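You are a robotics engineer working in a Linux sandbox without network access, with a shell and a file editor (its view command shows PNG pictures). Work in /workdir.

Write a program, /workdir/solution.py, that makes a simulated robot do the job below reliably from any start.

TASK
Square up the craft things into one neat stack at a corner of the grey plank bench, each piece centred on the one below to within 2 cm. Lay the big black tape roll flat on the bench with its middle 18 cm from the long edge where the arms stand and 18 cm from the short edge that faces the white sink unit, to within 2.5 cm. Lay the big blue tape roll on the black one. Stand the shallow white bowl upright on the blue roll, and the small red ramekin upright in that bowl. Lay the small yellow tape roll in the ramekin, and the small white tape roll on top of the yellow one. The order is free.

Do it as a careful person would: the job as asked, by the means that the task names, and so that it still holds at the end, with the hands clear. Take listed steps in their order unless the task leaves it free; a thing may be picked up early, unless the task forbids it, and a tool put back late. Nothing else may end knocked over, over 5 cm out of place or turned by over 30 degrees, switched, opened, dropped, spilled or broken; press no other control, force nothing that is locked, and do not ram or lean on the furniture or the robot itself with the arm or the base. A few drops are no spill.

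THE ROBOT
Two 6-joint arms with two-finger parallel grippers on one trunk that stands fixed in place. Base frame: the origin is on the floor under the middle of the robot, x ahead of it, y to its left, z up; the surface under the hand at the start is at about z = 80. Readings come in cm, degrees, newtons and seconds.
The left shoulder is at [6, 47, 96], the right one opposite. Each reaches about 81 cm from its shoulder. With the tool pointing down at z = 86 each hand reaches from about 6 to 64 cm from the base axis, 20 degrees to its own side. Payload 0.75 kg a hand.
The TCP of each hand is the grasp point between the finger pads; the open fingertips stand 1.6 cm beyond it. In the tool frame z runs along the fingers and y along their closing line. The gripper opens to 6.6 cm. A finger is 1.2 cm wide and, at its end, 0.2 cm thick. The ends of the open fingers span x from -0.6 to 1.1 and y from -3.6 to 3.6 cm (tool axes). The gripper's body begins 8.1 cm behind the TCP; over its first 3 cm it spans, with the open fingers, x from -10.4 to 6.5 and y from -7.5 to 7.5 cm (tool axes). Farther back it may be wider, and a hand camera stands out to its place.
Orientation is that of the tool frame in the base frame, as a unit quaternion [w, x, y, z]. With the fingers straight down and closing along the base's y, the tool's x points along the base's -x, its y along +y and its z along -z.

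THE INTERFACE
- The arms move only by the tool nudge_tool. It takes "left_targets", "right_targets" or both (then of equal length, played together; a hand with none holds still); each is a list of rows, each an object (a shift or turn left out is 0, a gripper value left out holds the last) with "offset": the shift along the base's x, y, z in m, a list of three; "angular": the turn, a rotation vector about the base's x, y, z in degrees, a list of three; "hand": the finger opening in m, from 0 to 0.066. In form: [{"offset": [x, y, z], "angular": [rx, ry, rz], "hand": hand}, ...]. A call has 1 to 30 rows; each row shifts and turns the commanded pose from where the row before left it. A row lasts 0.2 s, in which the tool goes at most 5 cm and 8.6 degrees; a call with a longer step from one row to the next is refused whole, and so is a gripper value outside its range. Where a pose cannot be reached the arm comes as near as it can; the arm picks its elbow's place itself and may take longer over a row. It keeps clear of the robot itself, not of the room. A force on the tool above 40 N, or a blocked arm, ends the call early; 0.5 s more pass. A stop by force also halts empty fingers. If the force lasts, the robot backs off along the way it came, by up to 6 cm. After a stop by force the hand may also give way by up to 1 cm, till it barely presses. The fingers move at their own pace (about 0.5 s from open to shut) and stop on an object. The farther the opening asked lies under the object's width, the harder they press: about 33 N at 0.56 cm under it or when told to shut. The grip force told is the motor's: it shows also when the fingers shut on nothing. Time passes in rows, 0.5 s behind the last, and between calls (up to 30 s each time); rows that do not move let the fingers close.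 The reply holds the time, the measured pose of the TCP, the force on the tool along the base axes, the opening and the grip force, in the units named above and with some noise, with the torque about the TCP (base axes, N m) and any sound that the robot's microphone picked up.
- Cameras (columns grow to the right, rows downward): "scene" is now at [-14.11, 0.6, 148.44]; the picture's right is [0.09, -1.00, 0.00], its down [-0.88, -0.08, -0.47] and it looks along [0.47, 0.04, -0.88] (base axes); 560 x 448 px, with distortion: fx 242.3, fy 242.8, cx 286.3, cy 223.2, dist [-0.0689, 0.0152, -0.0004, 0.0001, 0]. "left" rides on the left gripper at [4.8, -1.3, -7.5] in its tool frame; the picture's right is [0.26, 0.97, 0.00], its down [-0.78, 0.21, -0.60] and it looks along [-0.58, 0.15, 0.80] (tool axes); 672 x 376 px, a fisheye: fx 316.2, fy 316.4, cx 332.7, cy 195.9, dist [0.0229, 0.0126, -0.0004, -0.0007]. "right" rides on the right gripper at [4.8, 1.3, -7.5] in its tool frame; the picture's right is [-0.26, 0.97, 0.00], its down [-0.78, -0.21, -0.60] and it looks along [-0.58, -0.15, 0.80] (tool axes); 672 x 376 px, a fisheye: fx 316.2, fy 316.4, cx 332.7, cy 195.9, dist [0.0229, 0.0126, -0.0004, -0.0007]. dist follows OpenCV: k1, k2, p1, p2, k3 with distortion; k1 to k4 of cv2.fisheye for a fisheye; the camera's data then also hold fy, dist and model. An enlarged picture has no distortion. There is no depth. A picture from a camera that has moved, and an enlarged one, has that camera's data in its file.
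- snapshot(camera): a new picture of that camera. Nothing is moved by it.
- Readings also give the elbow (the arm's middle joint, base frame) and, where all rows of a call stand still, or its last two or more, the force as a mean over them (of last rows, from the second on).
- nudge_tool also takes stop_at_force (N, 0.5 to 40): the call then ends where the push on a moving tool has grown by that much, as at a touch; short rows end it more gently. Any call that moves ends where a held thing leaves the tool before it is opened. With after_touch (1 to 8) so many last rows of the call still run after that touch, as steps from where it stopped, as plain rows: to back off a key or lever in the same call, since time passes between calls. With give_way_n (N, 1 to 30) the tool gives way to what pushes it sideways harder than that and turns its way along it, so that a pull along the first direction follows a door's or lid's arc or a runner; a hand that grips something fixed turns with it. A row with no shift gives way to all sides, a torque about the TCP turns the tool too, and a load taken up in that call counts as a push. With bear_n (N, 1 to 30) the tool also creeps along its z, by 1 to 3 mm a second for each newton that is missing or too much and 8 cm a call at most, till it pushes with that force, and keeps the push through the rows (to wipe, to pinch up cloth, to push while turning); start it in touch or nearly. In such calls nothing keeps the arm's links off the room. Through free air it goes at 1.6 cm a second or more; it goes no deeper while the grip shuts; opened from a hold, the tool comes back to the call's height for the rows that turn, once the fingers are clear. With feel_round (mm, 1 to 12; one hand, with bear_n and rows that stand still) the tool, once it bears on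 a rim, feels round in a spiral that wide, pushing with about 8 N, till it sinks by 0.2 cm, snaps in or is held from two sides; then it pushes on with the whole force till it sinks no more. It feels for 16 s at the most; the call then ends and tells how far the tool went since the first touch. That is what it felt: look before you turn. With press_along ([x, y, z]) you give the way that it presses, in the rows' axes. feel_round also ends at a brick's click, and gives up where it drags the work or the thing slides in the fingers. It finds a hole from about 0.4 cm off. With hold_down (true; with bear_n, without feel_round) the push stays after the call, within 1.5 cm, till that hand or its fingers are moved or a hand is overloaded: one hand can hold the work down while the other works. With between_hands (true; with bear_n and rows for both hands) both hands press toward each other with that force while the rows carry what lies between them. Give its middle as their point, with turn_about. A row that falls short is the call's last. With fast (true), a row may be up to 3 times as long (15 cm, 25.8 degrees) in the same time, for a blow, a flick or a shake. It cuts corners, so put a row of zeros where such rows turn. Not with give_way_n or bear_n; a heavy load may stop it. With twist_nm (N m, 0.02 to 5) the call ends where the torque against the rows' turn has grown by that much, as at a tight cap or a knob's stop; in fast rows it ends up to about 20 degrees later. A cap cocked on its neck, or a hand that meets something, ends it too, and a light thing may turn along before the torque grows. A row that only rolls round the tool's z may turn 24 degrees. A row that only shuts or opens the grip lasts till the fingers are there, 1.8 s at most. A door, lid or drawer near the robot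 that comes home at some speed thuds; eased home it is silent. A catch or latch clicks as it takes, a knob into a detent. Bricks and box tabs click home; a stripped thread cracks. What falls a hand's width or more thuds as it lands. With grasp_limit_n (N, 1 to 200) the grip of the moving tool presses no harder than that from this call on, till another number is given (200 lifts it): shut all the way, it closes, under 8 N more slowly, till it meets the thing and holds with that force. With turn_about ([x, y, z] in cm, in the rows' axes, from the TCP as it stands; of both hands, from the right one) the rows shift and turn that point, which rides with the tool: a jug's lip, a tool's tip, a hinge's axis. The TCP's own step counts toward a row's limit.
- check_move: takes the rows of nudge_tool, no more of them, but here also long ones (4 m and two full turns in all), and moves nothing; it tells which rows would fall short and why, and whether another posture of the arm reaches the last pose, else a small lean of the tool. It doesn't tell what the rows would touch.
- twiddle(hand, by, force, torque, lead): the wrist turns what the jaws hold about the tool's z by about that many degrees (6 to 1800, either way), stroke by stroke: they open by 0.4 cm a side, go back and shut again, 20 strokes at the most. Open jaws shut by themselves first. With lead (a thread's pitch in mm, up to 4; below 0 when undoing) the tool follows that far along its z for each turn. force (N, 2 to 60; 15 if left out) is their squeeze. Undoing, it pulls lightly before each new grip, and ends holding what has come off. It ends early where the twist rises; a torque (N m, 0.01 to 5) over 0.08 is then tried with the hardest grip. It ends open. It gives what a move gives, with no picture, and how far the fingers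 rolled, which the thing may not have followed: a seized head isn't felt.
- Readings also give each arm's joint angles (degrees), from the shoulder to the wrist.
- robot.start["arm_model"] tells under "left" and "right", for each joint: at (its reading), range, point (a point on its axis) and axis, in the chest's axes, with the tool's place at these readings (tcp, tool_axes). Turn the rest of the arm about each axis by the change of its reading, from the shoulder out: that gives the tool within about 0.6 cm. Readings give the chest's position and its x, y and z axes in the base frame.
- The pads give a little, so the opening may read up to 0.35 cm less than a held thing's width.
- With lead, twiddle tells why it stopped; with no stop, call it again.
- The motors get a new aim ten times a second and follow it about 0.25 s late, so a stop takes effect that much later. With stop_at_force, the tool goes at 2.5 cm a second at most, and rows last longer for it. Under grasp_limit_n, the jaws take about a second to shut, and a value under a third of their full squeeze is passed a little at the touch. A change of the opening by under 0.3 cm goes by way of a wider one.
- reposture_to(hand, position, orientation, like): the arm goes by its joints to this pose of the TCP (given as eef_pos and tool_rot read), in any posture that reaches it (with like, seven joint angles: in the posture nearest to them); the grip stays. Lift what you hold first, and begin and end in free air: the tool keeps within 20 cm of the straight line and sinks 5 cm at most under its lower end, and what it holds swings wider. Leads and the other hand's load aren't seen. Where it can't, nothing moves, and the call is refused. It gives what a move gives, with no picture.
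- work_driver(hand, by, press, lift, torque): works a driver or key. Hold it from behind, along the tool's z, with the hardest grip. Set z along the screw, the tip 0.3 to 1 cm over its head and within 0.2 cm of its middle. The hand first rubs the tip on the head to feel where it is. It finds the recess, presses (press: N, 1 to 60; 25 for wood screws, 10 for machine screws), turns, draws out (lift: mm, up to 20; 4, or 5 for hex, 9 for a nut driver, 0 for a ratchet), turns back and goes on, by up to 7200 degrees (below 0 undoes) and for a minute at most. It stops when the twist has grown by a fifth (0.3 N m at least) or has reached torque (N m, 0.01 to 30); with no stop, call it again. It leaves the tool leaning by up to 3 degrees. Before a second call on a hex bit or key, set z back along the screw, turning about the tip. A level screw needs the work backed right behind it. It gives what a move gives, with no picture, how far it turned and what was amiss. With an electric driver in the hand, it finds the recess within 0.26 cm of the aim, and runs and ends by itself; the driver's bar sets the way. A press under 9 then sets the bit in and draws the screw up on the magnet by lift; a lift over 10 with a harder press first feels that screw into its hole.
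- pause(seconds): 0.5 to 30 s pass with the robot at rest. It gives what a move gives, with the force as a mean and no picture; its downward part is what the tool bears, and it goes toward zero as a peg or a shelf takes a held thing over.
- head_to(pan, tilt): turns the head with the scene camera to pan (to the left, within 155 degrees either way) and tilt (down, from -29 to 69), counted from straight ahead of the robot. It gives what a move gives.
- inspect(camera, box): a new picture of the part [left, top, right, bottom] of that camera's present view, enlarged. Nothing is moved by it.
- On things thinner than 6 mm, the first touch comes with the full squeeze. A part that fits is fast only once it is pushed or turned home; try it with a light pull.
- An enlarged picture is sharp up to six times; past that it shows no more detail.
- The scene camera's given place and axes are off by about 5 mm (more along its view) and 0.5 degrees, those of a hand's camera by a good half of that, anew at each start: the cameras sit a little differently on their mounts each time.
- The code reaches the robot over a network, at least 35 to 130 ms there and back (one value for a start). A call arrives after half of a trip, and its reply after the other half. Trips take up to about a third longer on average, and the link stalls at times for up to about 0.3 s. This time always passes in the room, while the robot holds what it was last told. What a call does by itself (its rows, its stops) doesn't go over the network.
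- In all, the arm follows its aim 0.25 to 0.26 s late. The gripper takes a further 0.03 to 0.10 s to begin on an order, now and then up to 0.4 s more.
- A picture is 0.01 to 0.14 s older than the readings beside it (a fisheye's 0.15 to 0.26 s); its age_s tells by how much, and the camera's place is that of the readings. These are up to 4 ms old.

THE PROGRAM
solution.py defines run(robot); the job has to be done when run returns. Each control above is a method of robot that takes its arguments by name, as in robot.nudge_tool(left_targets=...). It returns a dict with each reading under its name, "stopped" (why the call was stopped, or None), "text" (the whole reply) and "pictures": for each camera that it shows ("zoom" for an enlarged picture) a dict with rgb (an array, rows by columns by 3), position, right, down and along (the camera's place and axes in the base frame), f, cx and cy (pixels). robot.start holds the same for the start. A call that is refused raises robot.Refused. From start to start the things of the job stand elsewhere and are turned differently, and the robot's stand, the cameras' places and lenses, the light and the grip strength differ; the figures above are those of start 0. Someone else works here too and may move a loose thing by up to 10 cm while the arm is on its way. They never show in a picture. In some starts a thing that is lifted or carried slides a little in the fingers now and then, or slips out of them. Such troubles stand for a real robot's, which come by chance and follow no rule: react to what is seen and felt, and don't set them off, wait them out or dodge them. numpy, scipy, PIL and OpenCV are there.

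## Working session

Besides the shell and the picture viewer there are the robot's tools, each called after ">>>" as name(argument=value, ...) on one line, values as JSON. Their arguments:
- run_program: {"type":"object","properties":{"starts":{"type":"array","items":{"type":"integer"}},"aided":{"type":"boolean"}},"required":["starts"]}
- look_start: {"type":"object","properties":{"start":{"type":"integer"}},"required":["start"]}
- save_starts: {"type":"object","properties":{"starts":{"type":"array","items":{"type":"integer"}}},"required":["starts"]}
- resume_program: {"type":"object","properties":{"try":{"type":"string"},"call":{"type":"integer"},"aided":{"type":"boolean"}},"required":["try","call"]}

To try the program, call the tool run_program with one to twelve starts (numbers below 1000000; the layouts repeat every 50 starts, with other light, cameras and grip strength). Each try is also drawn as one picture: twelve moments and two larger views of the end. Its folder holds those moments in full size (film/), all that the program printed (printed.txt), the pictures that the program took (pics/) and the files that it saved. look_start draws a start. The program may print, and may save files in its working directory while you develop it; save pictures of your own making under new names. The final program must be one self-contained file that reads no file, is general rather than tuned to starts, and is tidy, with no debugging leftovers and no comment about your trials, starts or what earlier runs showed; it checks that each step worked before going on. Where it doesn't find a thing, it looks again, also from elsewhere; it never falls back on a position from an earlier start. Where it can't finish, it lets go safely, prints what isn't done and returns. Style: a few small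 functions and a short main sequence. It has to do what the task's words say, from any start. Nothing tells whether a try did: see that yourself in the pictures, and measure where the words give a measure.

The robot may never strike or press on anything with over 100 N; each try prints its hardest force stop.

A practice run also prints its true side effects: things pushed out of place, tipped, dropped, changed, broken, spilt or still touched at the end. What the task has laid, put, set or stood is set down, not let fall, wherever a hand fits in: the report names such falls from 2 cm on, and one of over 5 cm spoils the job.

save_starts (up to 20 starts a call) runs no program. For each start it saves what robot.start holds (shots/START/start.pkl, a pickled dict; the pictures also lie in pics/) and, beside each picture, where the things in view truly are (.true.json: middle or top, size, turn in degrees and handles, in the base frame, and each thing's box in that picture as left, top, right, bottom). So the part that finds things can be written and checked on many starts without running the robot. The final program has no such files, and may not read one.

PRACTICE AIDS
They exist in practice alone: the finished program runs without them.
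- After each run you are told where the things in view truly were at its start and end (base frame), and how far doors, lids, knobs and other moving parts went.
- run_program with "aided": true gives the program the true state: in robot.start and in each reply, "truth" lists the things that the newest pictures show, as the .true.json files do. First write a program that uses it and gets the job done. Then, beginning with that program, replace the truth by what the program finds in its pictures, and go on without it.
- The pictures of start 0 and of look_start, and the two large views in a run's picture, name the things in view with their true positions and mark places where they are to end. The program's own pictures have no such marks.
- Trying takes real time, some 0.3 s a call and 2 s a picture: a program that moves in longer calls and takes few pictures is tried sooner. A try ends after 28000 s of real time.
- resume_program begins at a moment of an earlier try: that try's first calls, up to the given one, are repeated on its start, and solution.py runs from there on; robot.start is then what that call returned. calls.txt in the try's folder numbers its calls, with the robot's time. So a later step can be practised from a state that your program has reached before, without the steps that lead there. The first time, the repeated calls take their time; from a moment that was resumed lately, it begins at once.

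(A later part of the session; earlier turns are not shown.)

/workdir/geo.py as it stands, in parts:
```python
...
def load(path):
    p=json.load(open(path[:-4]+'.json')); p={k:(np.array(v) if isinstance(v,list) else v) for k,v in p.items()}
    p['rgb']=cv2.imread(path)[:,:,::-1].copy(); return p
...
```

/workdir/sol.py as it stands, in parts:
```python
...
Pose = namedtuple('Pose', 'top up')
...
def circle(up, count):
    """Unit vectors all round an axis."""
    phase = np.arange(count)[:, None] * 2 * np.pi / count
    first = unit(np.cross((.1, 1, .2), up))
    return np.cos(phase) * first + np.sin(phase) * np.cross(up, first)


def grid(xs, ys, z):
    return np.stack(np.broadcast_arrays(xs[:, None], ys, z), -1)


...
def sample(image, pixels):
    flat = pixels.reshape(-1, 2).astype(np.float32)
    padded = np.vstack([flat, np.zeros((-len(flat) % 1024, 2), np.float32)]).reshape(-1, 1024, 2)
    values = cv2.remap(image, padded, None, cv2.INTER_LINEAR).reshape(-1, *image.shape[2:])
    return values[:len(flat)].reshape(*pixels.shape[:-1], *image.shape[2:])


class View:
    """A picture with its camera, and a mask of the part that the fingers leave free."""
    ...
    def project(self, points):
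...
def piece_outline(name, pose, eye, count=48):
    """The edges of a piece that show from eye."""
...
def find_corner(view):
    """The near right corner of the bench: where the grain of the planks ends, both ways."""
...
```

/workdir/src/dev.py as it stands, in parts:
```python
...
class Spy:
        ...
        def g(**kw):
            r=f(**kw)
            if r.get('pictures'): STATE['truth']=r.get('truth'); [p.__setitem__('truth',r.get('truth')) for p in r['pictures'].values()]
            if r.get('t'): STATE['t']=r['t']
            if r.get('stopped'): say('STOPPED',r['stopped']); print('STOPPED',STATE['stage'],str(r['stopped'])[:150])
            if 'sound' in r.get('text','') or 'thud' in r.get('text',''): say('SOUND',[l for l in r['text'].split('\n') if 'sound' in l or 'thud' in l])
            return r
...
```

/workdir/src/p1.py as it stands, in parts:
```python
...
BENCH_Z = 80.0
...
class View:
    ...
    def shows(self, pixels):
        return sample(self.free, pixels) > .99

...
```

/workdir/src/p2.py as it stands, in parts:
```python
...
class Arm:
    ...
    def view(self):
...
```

>>> run_program(starts=[40,48,2,6,33,47,24,25,5,19], aided=true)

```text
start 40: the program ran to its end; ended at 260 s after 202 calls; force stops 1, the hardest at 40 N; side effects: none; picture: runs/014_start40/film.png
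truly, at the start (base frame, cm): duct tape middle [35.8, 15.1, 82.4], turned 1.0 degrees; bench top top [67.5, 62.0, 80.0], turned -90.0 degrees; masking tape middle [67.4, -11.4, 81.2], turned -62.0 degrees; shallow bowl middle [63.9, 31.0, 82.2], turned 170.0 degrees; ramekin middle [59.3, 3.0, 82.3], turned -94.0 degrees; dish top [63.9, 31.0, 80.5], turned 170.0 degrees; insulating tape middle [40.6, 32.9, 80.9], turned 167.0 degrees; ramekin top [59.3, 3.0, 80.8], turned -94.0 degrees; insulating tape middle [48.6, -14.0, 80.9], turned 6.0 degrees
truly, at the end (base frame, cm): duct tape middle [40.0, 0.1, 82.4], turned 7.0 degrees; bench top top [67.5, 62.0, 80.0], turned -90.0 degrees; masking tape middle [39.7, -0.1, 86.0], turned -5.0 degrees; shallow bowl middle [39.7, 0.0, 89.5], turned 133.0 degrees; ramekin middle [39.6, 0.0, 90.1], turned -140.0 degrees; dish top [39.7, 0.0, 87.8], turned 133.0 degrees; insulating tape middle [39.6, 0.0, 89.5], turned 136.0 degrees; ramekin top [39.6, 0.0, 88.6], turned -140.0 degrees; insulating tape middle [39.6, -0.2, 91.4], turned -6.0 degrees
truly, parts that move: air pump dial turns from 0 (shut) to 90 (open) degrees: 0 at the start, 0 to 0 on the way, 0 at the end
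STOPPED place stopped in row 3 (right hand): the force on the tool passed its limit at 40 N (the readings are from after the stop); the commanded pose is now the me
The stack is done.
blaL10 bluR40 bowL10 ramL35 yelL10 whiR10

start 48: the program ran to its end; ended at 378 s after 300 calls; force stops 0; side effects: none; picture: runs/014_start48/film.png
truly, at the start (base frame, cm): duct tape middle [41.0, 9.0, 82.4], turned -90.0 degrees; bench top top [67.5, 57.0, 80.0], turned -90.0 degrees; masking tape middle [69.8, -16.0, 81.2], turned 144.0 degrees; shallow bowl middle [69.3, 16.2, 82.2], turned -168.0 degrees; ramekin middle [55.2, 0.2, 82.3], turned -81.0 degrees; dish top [69.3, 16.2, 80.5], turned -168.0 degrees; insulating tape middle [34.2, 22.7, 80.9], turned -180.0 degrees; ramekin top [55.2, 0.2, 80.8], turned -81.0 degrees; insulating tape middle [39.6, -17.6, 80.9], turned 90.0 degrees
truly, at the end (base frame, cm): duct tape middle [43.6, -5.0, 82.4], turned -48.0 degrees; bench top top [67.5, 57.0, 80.0], turned -90.0 degrees; masking tape middle [43.5, -5.2, 86.0], turned -158.0 degrees; shallow bowl middle [44.0, -4.6, 89.5], turned 135.0 degrees; ramekin middle [44.7, -4.9, 90.1], turned -88.0 degrees; dish top [44.0, -4.6, 87.8], turned 135.0 degrees; insulating tape middle [44.7, -4.9, 89.5], turned 165.0 degrees; ramekin top [44.7, -4.9, 88.6], turned -88.0 degrees; insulating tape middle [44.9, -5.0, 91.4], turned 63.0 degrees
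The stack is done.
blaL20 bluR45 ramL35* whiR0* bowL30 ramL30 yelL5* yelR15 whiR10

start 2: the program ran to its end; ended at 308 s after 246 calls; force stops 1, the hardest at 40 N; side effects: none; picture: runs/014_start2/film.png
truly, at the start (base frame, cm): duct tape middle [25.9, -14.3, 82.4], turned 179.0 degrees; bench top top [62.5, 37.0, 80.0], turned -90.0 degrees; masking tape middle [65.3, -34.9, 81.2], turned 103.0 degrees; shallow bowl middle [57.4, 5.2, 82.2], turned -71.0 degrees; ramekin middle [70.3, -21.1, 82.3], turned 2.0 degrees; dish top [57.4, 5.2, 80.5], turned -71.0 degrees; insulating tape middle [34.8, 3.7, 80.9], turned 172.0 degrees; ramekin top [70.3, -21.1, 80.8], turned 2.0 degrees; insulating tape middle [35.9, -36.2, 80.9], turned 155.0 degrees
truly, at the end (base frame, cm): duct tape middle [38.4, -24.5, 82.4], turned 153.0 degrees; bench top top [62.5, 37.0, 80.0], turned -90.0 degrees; masking tape middle [38.5, -24.2, 86.0], turned 152.0 degrees; shallow bowl middle [38.6, -24.2, 89.5], turned -21.0 degrees; ramekin middle [39.0, -24.2, 90.1], turned 43.0 degrees; dish top [38.6, -24.2, 87.8], turned -21.0 degrees; insulating tape middle [39.3, -24.2, 89.5], turned 142.0 degrees; ramekin top [39.0, -24.2, 88.6], turned 43.0 degrees; insulating tape middle [39.6, -24.1, 91.4], turned 148.0 degrees
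STOPPED pick stopped in row 2 (right hand): the force on the tool passed its limit at 40 N (the readings are from after the stop); the commanded pose is now the me
the fingers met something on their way to the white roll
The stack is done.
blaR0 bluR15 whiR0* bowR35 ramR40 yelR5 whiR0 whiR0

start 6: the program ran to its end; ended at 231 s after 197 calls; force stops 0; side effects: none; picture: runs/014_start6/film.png
truly, at the start (base frame, cm): duct tape middle [29.1, -20.8, 82.4], turned -162.0 degrees; bench top top [62.5, 37.0, 80.0], turned -90.0 degrees; masking tape middle [61.3, -36.8, 81.2], turned 171.0 degrees; shallow bowl middle [49.4, 5.9, 82.2], turned -175.0 degrees; ramekin middle [69.5, -18.2, 82.3], turned -141.0 degrees; dish top [49.4, 5.9, 80.5], turned -175.0 degrees; insulating tape middle [28.5, 0.5, 80.9], turned -78.0 degrees; ramekin top [69.5, -18.2, 80.8], turned -141.0 degrees; insulating tape middle [30.1, -39.2, 80.9], turned 23.0 degrees
truly, at the end (base frame, cm): duct tape middle [38.4, -24.7, 82.4], turned 178.0 degrees; bench top top [62.5, 37.0, 80.0], turned -90.0 degrees; masking tape middle [38.7, -24.7, 86.0], turned -164.0 degrees; shallow bowl middle [39.2, -25.1, 89.5], turned -137.0 degrees; ramekin middle [39.4, -24.9, 90.1], turned -100.0 degrees; dish top [39.2, -25.1, 87.8], turned -137.0 degrees; insulating tape middle [39.5, -24.7, 89.5], turned -109.0 degrees; ramekin top [39.4, -24.9, 88.6], turned -100.0 degrees; insulating tape middle [39.5, -24.8, 91.4], turned 53.0 degrees
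The stack is done.
blaR0 bluR10 bowR20 ramR35 yelR0 whiR0

start 33: the program ran to its end; ended at 380 s after 300 calls; force stops 2, the hardest at 40 N; side effects: none; picture: runs/014_start33/film.png
truly, at the start (base frame, cm): duct tape middle [41.4, -2.6, 82.4], turned 90.0 degrees; masking tape middle [61.9, -34.8, 81.2], turned -35.0 degrees; shallow bowl middle [58.6, 9.1, 82.2], turned 22.0 degrees; ramekin middle [67.9, -15.0, 82.3], turned 101.0 degrees; dish top [58.6, 9.1, 80.5], turned 22.0 degrees; insulating tape middle [39.0, 16.0, 80.9], turned -44.0 degrees; insulating tape middle [42.5, -39.1, 80.9], turned -22.0 degrees
truly, at the end (base frame, cm): duct tape middle [38.6, -24.9, 82.4], turned 83.0 degrees; bench top top [62.5, 37.0, 80.0], turned -90.0 degrees; masking tape middle [36.9, -24.4, 86.0], turned -11.0 degrees; shallow bowl middle [38.7, -25.0, 89.5], turned -87.0 degrees; ramekin middle [38.5, -24.8, 90.1], turned 139.0 degrees; insulating tape middle [38.5, -24.7, 89.5], turned -96.0 degrees; ramekin top [38.5, -24.8, 88.6], turned 139.0 degrees; insulating tape middle [38.1, -24.4, 91.4], turned 41.0 degrees
truly, parts that move: air pump dial turns from 0 (shut) to 90 (open) degrees: 0 at the start, 0 to 0 on the way, 0 at the end
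STOPPED place stopped in row 2 (right hand): the force on the tool passed its limit at 40 N (the readings are from after the stop); the commanded pose is now the me
STOPPED place stopped in row 2 (right hand): the force on the tool passed its limit at 40 N (the readings are from after the stop); the commanded pose is now the me
Traceback (most recent call last):
  File "solution.py", line 763, in run
    try: _run(spy)
         ~~~~^^^^^
  File "solution.py", line 707, in run
    bench.survey()
    ~~~~~~~~~~~~^^
  File "solution.py", line 759, in survey
    def survey(s): STATE['stage']='survey'; _survey(s)
                                            ~~~~~~~^^^
  File "solution.py", line 567, in survey
    raise Mishap(f'the {name} was not found')
<run_path>.Mishap: the yellow roll was not found

blaR5 bluR10 bowL10* bowR5 bowR0 ramR40 yelL0* yelR0 whiR0

start 47: the program ran to its end; ended at 309 s after 257 calls; force stops 0; side effects: none; picture: runs/014_start47/film.png
truly, at the start (base frame, cm): duct tape middle [36.0, -11.0, 82.4], turned -90.0 degrees; masking tape middle [55.2, -35.8, 81.2], turned 18.0 degrees; shallow bowl middle [59.7, 9.6, 82.2], turned 69.0 degrees; ramekin middle [69.1, -14.7, 82.3], turned -70.0 degrees; dish top [59.7, 9.6, 80.5], turned 69.0 degrees; insulating tape middle [39.9, 0.9, 80.9], turned 105.0 degrees; ramekin top [69.1, -14.7, 80.8], turned -70.0 degrees; insulating tape middle [40.1, -39.8, 80.9], turned 94.0 degrees
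truly, at the end (base frame, cm): duct tape middle [38.5, -25.0, 82.4], turned -106.0 degrees; bench top top [62.5, 37.0, 80.0], turned -90.0 degrees; masking tape middle [38.6, -24.9, 86.0], turned 22.0 degrees; shallow bowl middle [38.9, -25.0, 89.5], turned 104.0 degrees; ramekin middle [38.8, -24.7, 90.1], turned -31.0 degrees; dish top [38.9, -25.0, 87.8], turned 104.0 degrees; insulating tape middle [38.8, -24.6, 89.5], turned 85.0 degrees; ramekin top [38.8, -24.7, 88.6], turned -31.0 degrees; insulating tape middle [38.7, -24.4, 91.4], turned 158.0 degrees
truly, parts that move: air pump dial turns from 0 (shut) to 90 (open) degrees: 0 at the start, 0 to 0 on the way, 0 at the end
the black roll is not where it was
The stack is done.
blaR0 blaR0 bluR0 bowL20* bowR10 ramR40 yelR5 whiR0

start 24: the program ran to its end; ended at 331 s after 261 calls; force stops 0; side effects: none; picture: runs/014_start24/film.png
truly, at the start (base frame, cm): duct tape middle [33.7, 12.2, 82.4], turned -1.0 degrees; bench top top [62.5, 67.0, 80.0], turned -90.0 degrees; masking tape middle [51.5, -7.3, 81.2], turned -1.0 degrees; shallow bowl middle [56.0, 27.4, 82.2], turned -87.0 degrees; ramekin middle [67.1, 12.3, 82.3], turned -26.0 degrees; dish top [56.0, 27.4, 80.5], turned -87.0 degrees; insulating tape middle [28.6, 32.6, 80.9], turned 85.0 degrees; insulating tape middle [38.7, -8.1, 80.9], turned -63.0 degrees
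truly, at the end (base frame, cm): duct tape middle [38.7, 4.9, 82.4], turned -1.0 degrees; bench top top [62.5, 67.0, 80.0], turned -90.0 degrees; masking tape middle [39.0, 5.1, 86.0], turned 36.0 degrees; shallow bowl middle [39.1, 5.1, 89.5], turned -102.0 degrees; ramekin middle [39.4, 5.0, 90.1], turned -90.0 degrees; dish top [39.1, 5.1, 87.8], turned -102.0 degrees; insulating tape middle [39.3, 5.1, 89.5], turned 66.0 degrees; ramekin top [39.4, 5.0, 88.6], turned -90.0 degrees; insulating tape middle [39.5, 4.8, 91.4], turned -5.0 degrees
truly, parts that move: air pump dial turns from 0 (shut) to 90 (open) degrees: 0 at the start, 0 to 0 on the way, 0 at the end
the blue roll is not where it was
the blue roll left the fingers
The stack is done.
blaL0 bluR20 bluR25 bluR30 whiR0* bowL5 ramL40 yelL5 whiL5

start 25: the program ran to its end; ended at 336 s after 263 calls; force stops 0; side effects: none; picture: runs/014_start25/film.png
truly, at the start (base frame, cm): duct tape middle [36.0, 9.0, 82.4], turned -90.0 degrees; bench top top [62.5, 57.0, 80.0], turned -90.0 degrees; masking tape middle [58.8, -17.5, 81.2], turned 61.0 degrees; shallow bowl middle [58.8, 26.0, 82.2], turned 108.0 degrees; ramekin middle [60.7, 0.0, 82.3], turned 122.0 degrees; dish top [58.8, 26.0, 80.5], turned 108.0 degrees; insulating tape middle [37.1, 20.1, 80.9], turned -87.0 degrees; insulating tape middle [32.9, -15.3, 80.9], turned -85.0 degrees
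truly, at the end (base frame, cm): duct tape middle [38.7, -5.5, 82.4], turned -71.0 degrees; bench top top [62.5, 57.0, 80.0], turned -90.0 degrees; masking tape middle [38.8, -5.3, 86.0], turned 113.0 degrees; shallow bowl middle [39.2, -5.3, 89.5], turned 68.0 degrees; ramekin middle [39.5, -5.4, 90.1], turned 65.0 degrees; dish top [39.2, -5.3, 87.8], turned 68.0 degrees; insulating tape middle [39.5, -5.5, 89.5], turned 174.0 degrees; ramekin top [39.5, -5.4, 88.6], turned 65.0 degrees; insulating tape middle [39.2, -5.6, 91.4], turned -115.0 degrees
truly, parts that move: air pump dial turns from 0 (shut) to 90 (open) degrees: 0 at the start, 0 to 0 on the way, 0 at the end
the bowl is not where it was
The stack is done.
blaL15 bluR15 whiR0* bowL15 bowL15 ramL45 yelL5* yelR5 whiR5

start 5: the program ran to its end; ended at 288 s after 223 calls; force stops 0; side effects: none; picture: runs/014_start5/film.png
truly, at the start (base frame, cm): duct tape middle [30.0, 10.1, 82.4], turned 61.0 degrees; bench top top [67.5, 57.0, 80.0], turned -90.0 degrees; masking tape middle [62.6, -18.6, 81.2], turned -88.0 degrees; shallow bowl middle [69.8, 17.7, 82.2], turned 3.0 degrees; ramekin middle [61.8, 2.8, 82.3], turned -1.0 degrees; dish top [69.8, 17.7, 80.5], turned 3.0 degrees; insulating tape middle [30.7, 32.2, 80.9], turned -52.0 degrees; insulating tape middle [42.8, -18.5, 80.9], turned -176.0 degrees
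truly, at the end (base frame, cm): duct tape middle [39.9, -4.9, 82.4], turned 75.0 degrees; bench top top [67.5, 57.0, 80.0], turned -90.0 degrees; masking tape middle [40.2, -4.8, 86.0], turned -35.0 degrees; shallow bowl middle [40.3, -5.1, 89.5], turned -62.0 degrees; ramekin middle [40.2, -5.2, 90.1], turned -54.0 degrees; dish top [40.3, -5.1, 87.8], turned -62.0 degrees; insulating tape middle [40.3, -5.1, 89.5], turned -158.0 degrees; ramekin top [40.2, -5.2, 88.6], turned -54.0 degrees; insulating tape middle [40.4, -5.1, 91.4], turned -179.0 degrees
truly, parts that move: air pump dial turns from 0 (shut) to 90 (open) degrees: 0 at the start, 0 to 0 on the way, 0 at the end
The stack is done.
blaL20 bluR20 bowL25 ramL40 yelL5* yelR5 whiR10

start 19: the program ran to its end; ended at 314 s after 239 calls; force stops 0; side effects: none; picture: runs/014_start19/film.png
truly, at the start (base frame, cm): duct tape middle [41.3, 8.1, 82.4], turned -89.0 degrees; bench top top [67.5, 57.0, 80.0], turned -90.0 degrees; masking tape middle [64.5, -12.7, 81.2], turned -139.0 degrees; shallow bowl middle [65.7, 20.8, 82.2], turned 171.0 degrees; ramekin middle [58.4, 3.2, 82.3], turned -150.0 degrees; dish top [65.7, 20.8, 80.5], turned 171.0 degrees; insulating tape middle [43.6, 22.4, 80.9], turned -122.0 degrees; ramekin top [58.4, 3.2, 80.8], turned -150.0 degrees; insulating tape middle [33.3, -19.5, 80.9], turned 161.0 degrees
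truly, at the end (base frame, cm): duct tape middle [43.6, -5.1, 82.4], turned -64.0 degrees; bench top top [67.5, 57.0, 80.0], turned -90.0 degrees; masking tape middle [43.7, -5.0, 86.0], turned -94.0 degrees; shallow bowl middle [43.9, -5.2, 89.5], turned 142.0 degrees; ramekin middle [44.1, -5.2, 90.1], turned -164.0 degrees; dish top [43.9, -5.2, 87.8], turned 142.0 degrees; insulating tape middle [43.9, -4.8, 89.5], turned 121.0 degrees; ramekin top [44.1, -5.2, 88.6], turned -164.0 degrees; insulating tape middle [43.9, -5.2, 91.4], turned 173.0 degrees
truly, parts that move: air pump dial turns from 0 (shut) to 90 (open) degrees: 0 at the start, 0 to 0 on the way, 0 at the end
The stack is done.
blaL25 bluR30 bowL20 ramL35 yelL5* yelR10 whiR10
```

```bash
cd /workdir && ls runs/014_start5 runs/014_start5/pics | head -30; for s in 5 40 19 48; do grep -m1 "^ *[0-9]* built" runs/014_start$s/log.txt | cut -c1-220; done
```

```text
runs/014_start5:
calls.txt
film
film.png
log.pkl
log.txt
pics
printed.txt
solution.py

runs/014_start5/pics:
000_left.json
000_left.png
000_right.json
000_right.png
000_scene.json
000_scene.png
008_scene.json
008_scene.png
009_zoom.json
009_zoom.png
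010_zoom.json
010_zoom.png
011_zoom.json
011_zoom.png
012_zoom.json
012_zoom.png
013_zoom.json
013_zoom.png
014_zoom.json
  12 built 0 goal [39.7 -4.9 80. ] {'bla': [30.0, 9.9, 84.8], 'blu': [62.4, -18.8, 82.5], 'bow': [69.5, 17.4, 84.3], 'ram': [61.8, 2.6, 84.6], 'yel': [30.7, 32.0, 81.9], 'whi': [42.6, -18.6, 81.9]}
  12 built 0 goal [40.1  0.5 80. ] {'bla': [36.2, 15.4, 84.8], 'blu': [67.8, -11.0, 82.5], 'bow': [64.3, 31.3, 84.3], 'ram': [59.9, 3.4, 84.6], 'yel': [41.0, 33.2, 81.9], 'whi': [49.0, -13.5, 81.9]}
  12 built 0 goal [43.7 -5.3 80. ] {'bla': [41.4, 7.5, 84.8], 'blu': [64.8, -13.1, 82.5], 'bow': [65.6, 20.2, 84.3], 'ram': [58.8, 2.7, 84.6], 'yel': [43.6, 21.7, 81.9], 'whi': [33.7, -20.0, 81.9]}
  12 built 0 goal [43.7 -4.5 80. ] {'bla': [41.3, 9.5, 84.8], 'blu': [70.5, -15.5, 82.5], 'bow': [69.8, 16.7, 84.3], 'ram': [55.8, 0.7, 84.6], 'yel': [34.5, 23.1, 81.9], 'whi': [39.9, -17.0, 81.9]}
```

View /workdir/runs/014_start5/film.png

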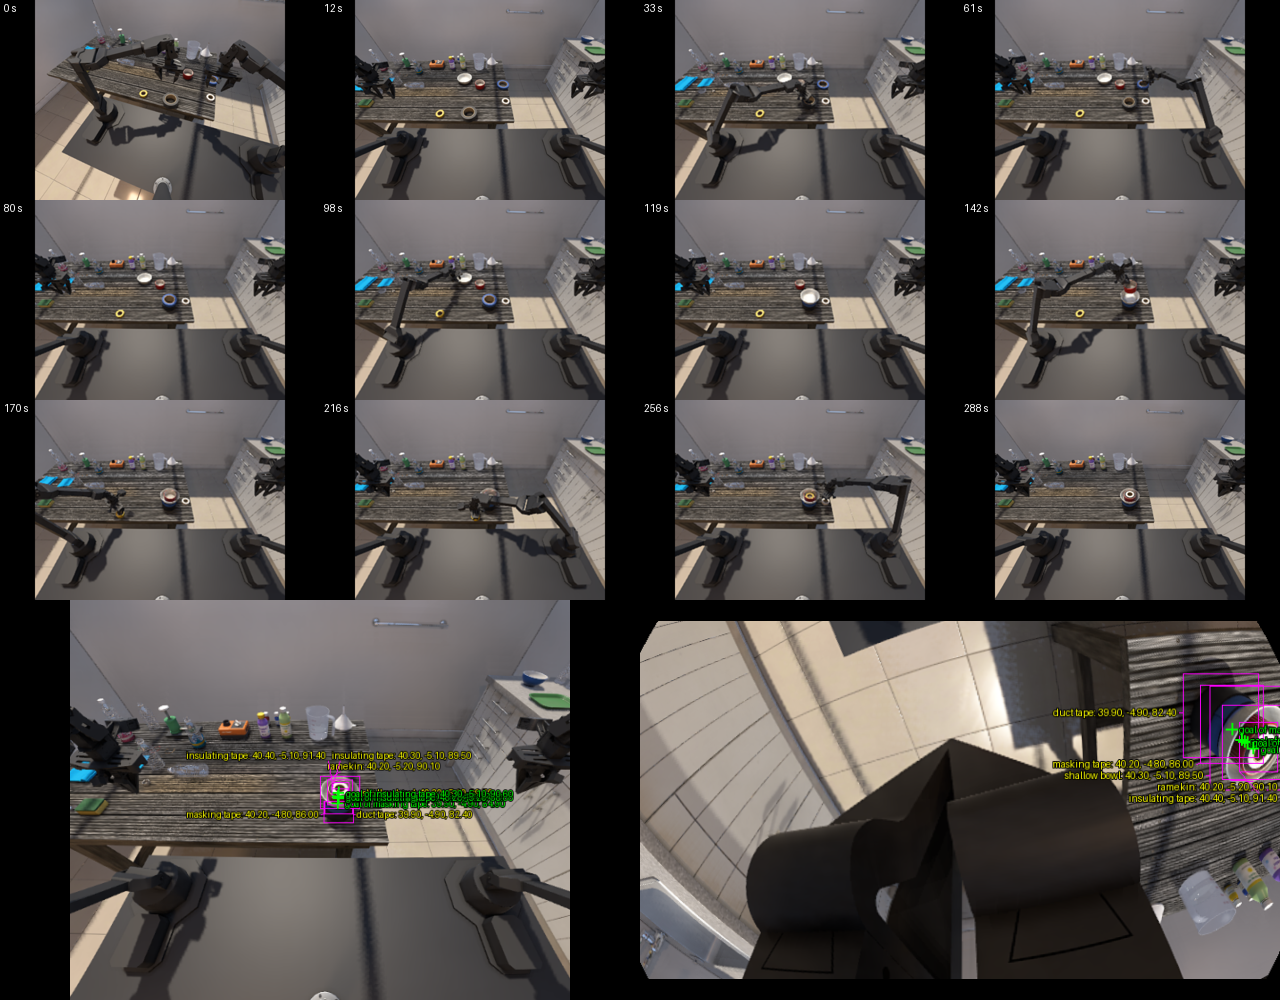

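```bash
cd /workdir && cat lib.py | head -60; python3 - <<'E'
import json,glob
for s in (0,5,40,19):
    for f in glob.glob(f'shots/{s}/pics/*scene.true.json'):
        d=json.load(open(f)); 
        print(s,[t for t in (d if isinstance(d,list) else d.get('things',d)) if 'bench' in str(t)])
E
cat runs/014_start5/pics/008_scene.json
```

```text
"""Stack the tape rolls, the bowl and the ramekin at the corner of the plank bench.

Lengths are in cm, in the base frame. Every piece is round, so its pose is the
middle of its top ring and its axis; both are found by fitting the piece's
circular edges to a picture.
"""
from collections import namedtuple

import cv2
import numpy as np
from scipy.optimize import least_squares
from scipy.spatial.transform import Rotation as Rot

UP = np.array([0.0, 0.0, 1.0])
BENCH_Z = 80.0
LIGHT, DARK = (.33, .34, .33), (-.33, -.34, -.33)

# A circular edge: its radius, its depth under the top, the colour inside minus
# the colour outside, and which half shows (1 near, -1 far, 0 all round).
EDGES = {
    'black': [(4.07, 0, (1.2, .3, -.9), 0), (3.78, 0, DARK, 0), (5.72, 0, LIGHT, 1)],
    'blue': [(4.07, 0, (1, 0, -1), 0), (3.8, 0, DARK, 0), (5.6, 0, (-.4, .2, .9), 0), (5.6, 2.5, (-1, 0, 1), 1)],
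    'bowl': [(6.95, .05, LIGHT, 0)],
    'ramekin': [(4.2, 0, (-.5, .7, .5), 0), (4.42, .25, (1.5, -1, -.5), -1)],
    'yellow': [(3.1, 0, (.5, .5, 0), 0), (2.02, 0, (0, -1.5, .8), 0), (1.7, 0, DARK, 0), (3.1, 1.9, (.5, .5, -1), 1)],
    'white': [(3.1, 0, LIGHT, 0), (2.02, 0, (.3, -.3, -1), 0), (1.7, 0, DARK, 0)],
}
HEIGHT={'black':4.8,'blue':2.5,'bowl':4.3,'ramekin':4.6,'yellow':1.9,'white':1.9}
Pose = namedtuple('Pose', 'top up')
Outline = namedtuple('Outline', 'points out along step')


def unit(v):
    return v / (np.linalg.norm(v, axis=-1, keepdims=True) + 1e-12)


def turn(rotvec):
    """Rotation matrices from rotation vectors in degrees."""
    return Rot.from_rotvec(rotvec, degrees=True).as_matrix()


def rotvec(matrix):
    return Rot.from_matrix(matrix).as_rotvec(degrees=True)


def sample(image, pixels):
    flat = pixels.reshape(-1, 2).astype(np.float32)
    padded = np.vstack([flat, np.zeros((-len(flat) % 1024, 2), np.float32)]).reshape(-1, 1024, 2)
    values = cv2.remap(image, padded, None, cv2.INTER_LINEAR).reshape(-1, *image.shape[2:])
    return values[:len(flat)].reshape(*pixels.shape[:-1], *image.shape[2:])


class View:
    """A picture with its camera, and a mask of the part that nothing known hides."""

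    def __init__(self, picture, shift=0.0):
        self.cam = picture
        self.eye = np.array(picture['position']) + shift
        self.axes = np.array([picture[k] for k in ('right', 'down', 'along')])
        self.image = cv2.GaussianBlur(np.float32(picture['rgb']), (0, 0), 0.7)
0 [{'name': 'bench top', 'top': [62.5, 52.0, 80.0], 'size': [156.0, 80.5], 'yaw': -90.0}]
5 [{'name': 'bench top', 'top': [67.5, 57.0, 80.0], 'size': [156.0, 80.5], 'yaw': -90.0}]
40 [{'name': 'bench top', 'top': [67.5, 62.0, 80.0], 'size': [156.0, 80.5], 'yaw': -90.0}]
19 [{'name': 'bench top', 'top': [67.5, 57.0, 80.0], 'size': [156.0, 80.5], 'yaw': -90.0}]
{"position": [-12.77, -0.01, 149.95], "right": [-0.0016, -1.0, 0.0], "down": [-0.7653, 0.0012, -0.6436], "along": [0.6436, -0.001, -0.7653], "f": 241.7, "cx": 286.3, "cy": 223.2, "fy": 242.2, "dist": [-0.0689, 0.0152, -0.0004, 0.0001, 0], "model": "radial", "age_s": 0.109}
```

```bash
cd /workdir && cat > u.py <<'E'
import json,glob,pickle,sys,os
import numpy as np,cv2
from PIL import Image
import sol
from sol import *
np.set_printoptions(suppress=True,linewidth=200,precision=2)
def loadpic(path):
    d=json.load(open(path[:-4]+'.json')); d={k:(np.array(v) if isinstance(v,list) else v) for k,v in d.items()}
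    d['rgb']=np.array(Image.open(path).convert('RGB')); return d
def sheet(ims,cols,name='m.png',w=None):
    if w: ims=[cv2.resize(i,(w,int(i.shape[0]*w/i.shape[1])),interpolation=cv2.INTER_AREA) for i in ims]
    H=max(i.shape[0] for i in ims);W=max(i.shape[1] for i in ims)
    out=np.zeros((H*((len(ims)+cols-1)//cols),W*cols,3),np.uint8)
    for k,i in enumerate(ims): out[k//cols*H:k//cols*H+i.shape[0],k%cols*W:k%cols*W+i.shape[1]]=i
    Image.fromarray(out).save(name)
def viewof(e):
    v=View(e['cam'],e['eye']); v.axes=e['axes']
    v.free=np.unpackbits(e['free'])[:v.free.size].reshape(v.free.shape).astype(np.float32); return v
def dots(img,v,pts,col,r=0):
    for p in v.project(pts).reshape(-1,2):
        if abs(p).max()<5000: cv2.circle(img,(int(round(p[0])),int(round(p[1]))),r,col,-1)
def show(e,fitres=None,scale=1):
    v=viewof(e); img=np.ascontiguousarray(e['cam']['rgb']).copy()
    G={k:Pose(*p) for k,p in e['guesses'].items()}; g=list(G.values())[-1]
    o=np.vstack([piece_outline(k,p,v.eye).points for k,p in G.items()])
    f=fitres or e['fit']
    dots(img,v,o,(255,0,255),1); dots(img,v,f[0]+(o-g.top)@f[1].T,(0,255,0),1)
    return img
E
python3 - <<'E'
import sys; sys.path.insert(0,'/workdir')
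from u import *
ims=[]
for s in (5,40,19,48):
    f=sorted(glob.glob(f'runs/014_start{s}/pics/*_scene.png'))[1]
    p=loadpic(f); v=View(p,p['position'])
    print(s,find_corner(v))
    xs,ys=np.arange(8,70,.1),np.arange(-45,35,.1)
    im=sample(v.image,v.project(grid(xs,ys,80))).clip(0,255).astype(np.uint8)[::-1,::-1].copy()
    ims.append(im)
sheet(ims,2,w=600)
E
```

```text
5 [ 22.1 -23.1  80. ]
40 [ 22.3 -17.7  80. ]
19 [ 25.3 -23.1  80. ]
48 [ 26.3 -22.7  80. ]
```

View /workdir/m.png

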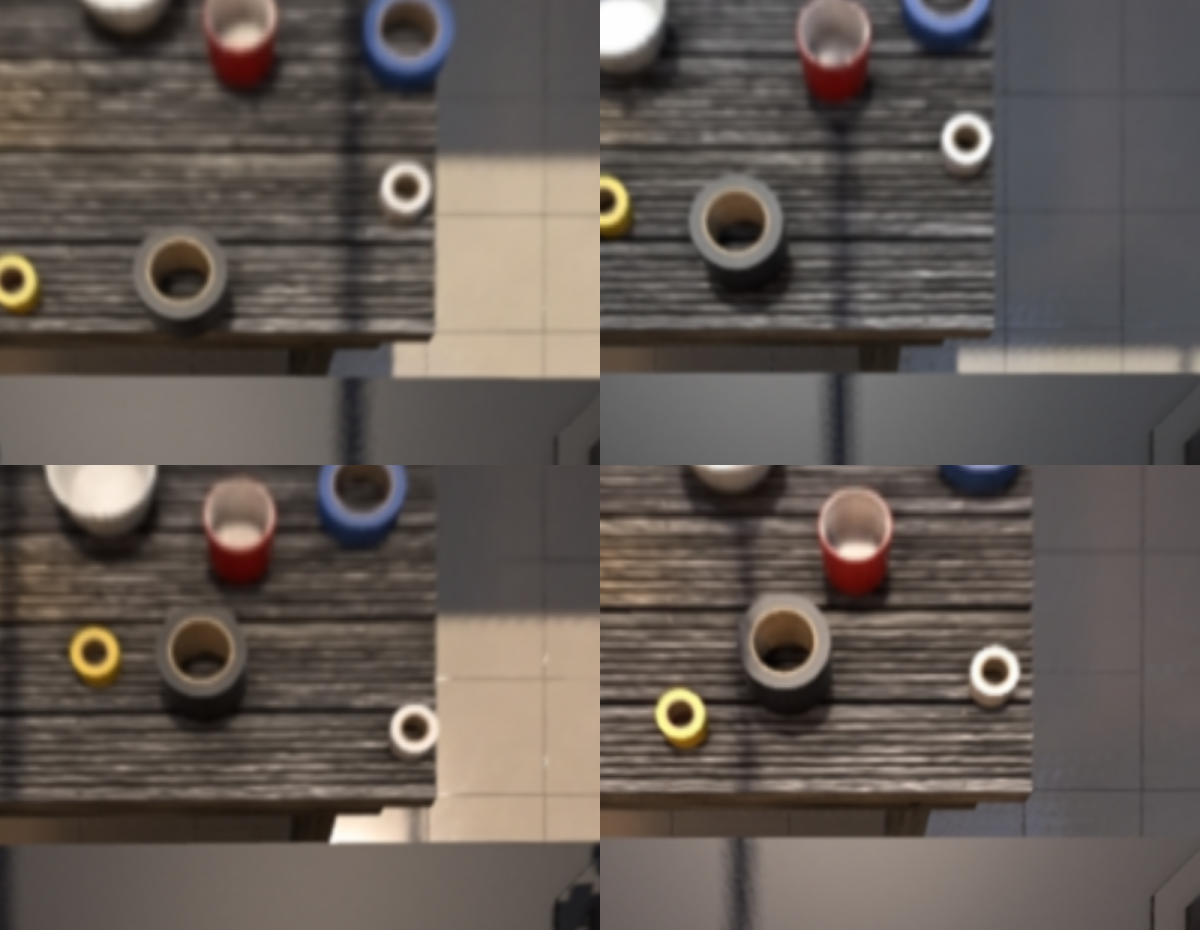

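```bash
cd /workdir && ls runs | tr '\n' ' '; cat > t9.py <<'E'
from u import *
from scipy.ndimage import median_filter
def truthcorner(s):
    d=json.load(open(glob.glob(f'shots/{s%50}/pics/*scene.true.json')[0]))
    b=[t for t in (d if isinstance(d,list) else d.get('things',d)) if 'bench' in str(t)]
    return np.array(b[0]['top'])-(42.25,80,0) if b else None
def pics():
    for d in sorted(glob.glob('runs/01[2-9]_start*')+glob.glob('runs/0[2-9]*_start*')):
        s=int(d.split('start')[1]); fs=sorted(glob.glob(d+'/pics/*_scene.png'))
        if len(fs)>1: yield s,d,loadpic(fs[1])
def fc(view,dbg=None):
    xs, ys = np.arange(8, 70, .2), np.arange(-65, 35, .2)
    pixels = view.project(grid(xs, ys, BENCH_Z))
    shade = sample(view.log, pixels).mean(-1)
    ridges = abs(shade - median_filter(shade, (9, 1))) * view.shows(pixels)
    ridges=uniform_filter1d(ridges, 5, 0)
    grain = np.minimum(ridges / np.percentile(ridges, 70), 1) - .5
    beyond = grain[::-1, ::-1].cumsum(0).cumsum(1)[::-1, ::-1]
    i, j = np.unravel_index(beyond.argmax(), beyond.shape)
    i0,j0=i,j
    if dbg is not None: dbg.append(np.dstack([((grain+.5)*255).astype(np.uint8)[::-1,::-1]]*3))
    if not (5 < i < len(xs) - 100 and 18 < j < len(ys) - 100 and grain[i:i + 100, j:j + 100].mean() > .1):
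        return None
    across = np.median(shade[:, j + 10:j + 170], axis=1)
    i = max(range(i - 5, i + 15), key=lambda k: across[k:k + 4].mean() - across[k - 4:k].mean())
    along = grain[i + 10:i + 170].mean(0)
    j = max(range(j - 10, j + 11), key=lambda k: along[k:k + 8].mean() - along[k - 8:k].mean())
    return np.array([xs[i] - .1, ys[j] - .1, BENCH_Z]),i-i0,j-j0
if __name__=='__main__':
    ims=[]
    for s,d,p in pics():
        v=View(p,p['position']); r=fc(v,ims); t=truthcorner(s)
        print(s,t,r and (r[0]-(t if t is not None else 0),r[1:]))
    sheet(ims,5,w=280)
E
python3 t9.py
```

```text
002_start1 005_start0 006_start0 007_start0 007_start3 007_start6 008_start0 009_start0 009_start3 009_start57 010_start0 011_start0 012_start100 012_start101 012_start102 012_start103 012_start104 012_start105 012_start106 012_start107 012_start108 012_start109 012_start110 012_start111 013_start0 014_start19 014_start2 014_start24 014_start25 014_start33 014_start40 014_start47 014_start48 014_start5 014_start6 100 [ 20.25 -28.    80.  ] (array([-0.75, -0.1 ,  0.  ]), (np.int64(6), np.int64(-2)))
101 [ 20.25 -18.    80.  ] (array([0.05, 0.1 , 0.  ]), (np.int64(6), np.int64(0)))
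102 [ 20.25 -43.    80.  ] (array([-0.55,  0.1 ,  0.  ]), (np.int64(6), np.int64(0)))
103 [ 20.25 -33.    80.  ] (array([ 0.25, -1.7 ,  0.  ]), (np.int64(6), np.int64(-1)))
104 [ 20.25 -18.    80.  ] (array([ 0.65, -0.7 ,  0.  ]), (np.int64(6), np.int64(-1)))
105 [ 25.25 -23.    80.  ] (array([-0.75,  0.1 ,  0.  ]), (np.int64(6), np.int64(-1)))
106 [ 20.25 -43.    80.  ] (array([1.05, 0.7 , 0.  ]), (np.int64(7), np.int64(-2)))
107 [ 20.25 -18.    80.  ] (array([ 1.25, -0.3 ,  0.  ]), (np.int64(6), np.int64(0)))
108 [ 20.25 -18.    80.  ] (array([0.25, 0.9 , 0.  ]), (np.int64(6), np.int64(0)))
109 [ 20.25 -28.    80.  ] (array([ 0.25, -0.7 ,  0.  ]), (np.int64(7), np.int64(0)))
110 [ 20.25 -23.    80.  ] (array([1.05, 1.1 , 0.  ]), (np.int64(7), np.int64(0)))
111 [ 20.25 -23.    80.  ] (array([ 0.25, -1.1 ,  0.  ]), (np.int64(6), np.int64(-1)))
0 [ 20.25 -28.    80.  ] (array([ 0.25, -0.3 ,  0.  ]), (np.int64(6), np.int64(-1)))
19 [ 25.25 -23.    80.  ] (array([ 0.05, -0.3 ,  0.  ]), (np.int64(10), np.int64(0)))
2 [ 20.25 -43.    80.  ] (array([0.65, 1.1 , 0.  ]), (np.int64(5), np.int64(-1)))
24 [ 20.25 -13.    80.  ] (array([ 0.25, -0.5 ,  0.  ]), (np.int64(7), np.int64(0)))
25 [ 20.25 -23.    80.  ] (array([ 1.05, -0.5 ,  0.  ]), (np.int64(6), np.int64(-1)))
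33 None (array([ 20.5, -43.9,  80. ]), (np.int64(6), np.int64(-2)))
40 [ 25.25 -18.    80.  ] (array([0.85, 0.1 , 0.  ]), (np.int64(12), np.int64(0)))
47 None (array([ 21.1, -43.5,  80. ]), (np.int64(5), np.int64(-3)))
48 [ 25.25 -23.    80.  ] (array([1.05, 0.1 , 0.  ]), (np.int64(-2), np.int64(0)))
5 [ 25.25 -23.    80.  ] (array([ 0.25, -0.5 ,  0.  ]), (np.int64(8), np.int64(-1)))
6 [ 20.25 -43.    80.  ] (array([0.25, 0.1 , 0.  ]), (np.int64(7), np.int64(-1)))
```

View /workdir/m.png

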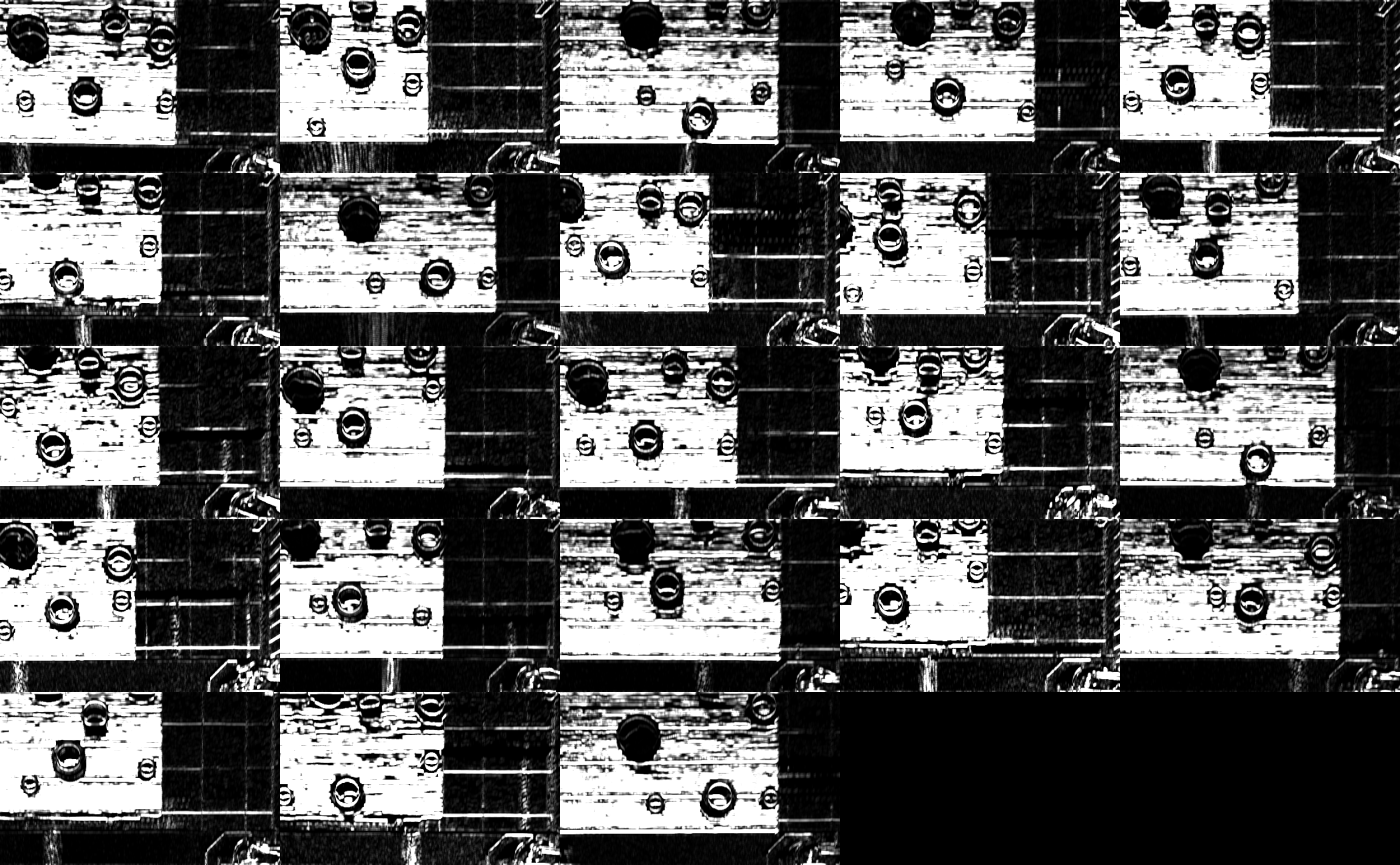

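```bash
cd /workdir && cat > t10.py <<'E'
from t9 import *
import matplotlib; matplotlib.use('Agg'); import matplotlib.pyplot as plt
P=[(s,d,p) for s,d,p in pics() if s%50 in (5,19,32,40,48,0,2,24)]
fig,ax=plt.subplots(3,4,figsize=(14,8))
for a,(s,d,p) in zip(ax.flat,P):
    view=View(p,p['position']); c=fc(view)[0]
    xs,ys=c[0]+np.arange(-8,8,.2),c[1]+np.arange(2,34,.2)
    shade=sample(view.log,view.project(grid(xs,ys,80))).mean(-1)
    r=abs(shade - median_filter(shade, (9, 1)))
    hp=shade-uniform_filter1d(shade,7,0); wob=abs(hp-uniform_filter1d(hp,31,1))
    a.plot(xs-c[0],np.median(shade,1)-4); a.plot(xs-c[0],np.median(r,1)*10); a.plot(xs-c[0],np.median(wob,1)*30); a.set_title(str(s)); a.grid()
plt.tight_layout(); plt.savefig('m.png',dpi=90)
E
python3 t10.py 2>&1 | tail -3
```

```text
    import matplotlib; matplotlib.use('Agg'); import matplotlib.pyplot as plt
    ^^^^^^^^^^^^^^^^^
ModuleNotFoundError: No module named 'matplotlib'
```

```bash
cd /workdir && cat > t10.py <<'E'
from t9 import *
P=[(s,d,p) for s,d,p in pics() if s%50 in (5,19,32,40,48,0,2,24)]
ims=[]
for (s,d,p) in P:
    view=View(p,p['position']); c=fc(view)[0]
    xs,ys=c[0]+np.arange(-8,8,.2),c[1]+np.arange(2,34,.2)
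    shade=sample(view.log,view.project(grid(xs,ys,80))).mean(-1)
    r=abs(shade - median_filter(shade, (9, 1)))
    hp=shade-uniform_filter1d(shade,7,0); wob=abs(hp-uniform_filter1d(hp,31,1))
    im=np.full((240,320,3),255,np.uint8); cv2.line(im,(160,0),(160,240),(200,200,200))
    for y,col in ((np.median(shade,1)-3.3,(0,0,0)),(np.median(r,1)*8,(255,0,0)),(np.median(wob,1)*30,(0,0,255))):
        cv2.polylines(im,[np.c_[np.arange(len(y))*4,235-y*130].astype(np.int32)],False,col)
    cv2.putText(im,str(s),(5,15),0,.5,(0,0,0)); ims.append(im)
sheet(ims,4)
E
python3 t10.py 2>&1 | tail -3
```

```text
(no output)
```

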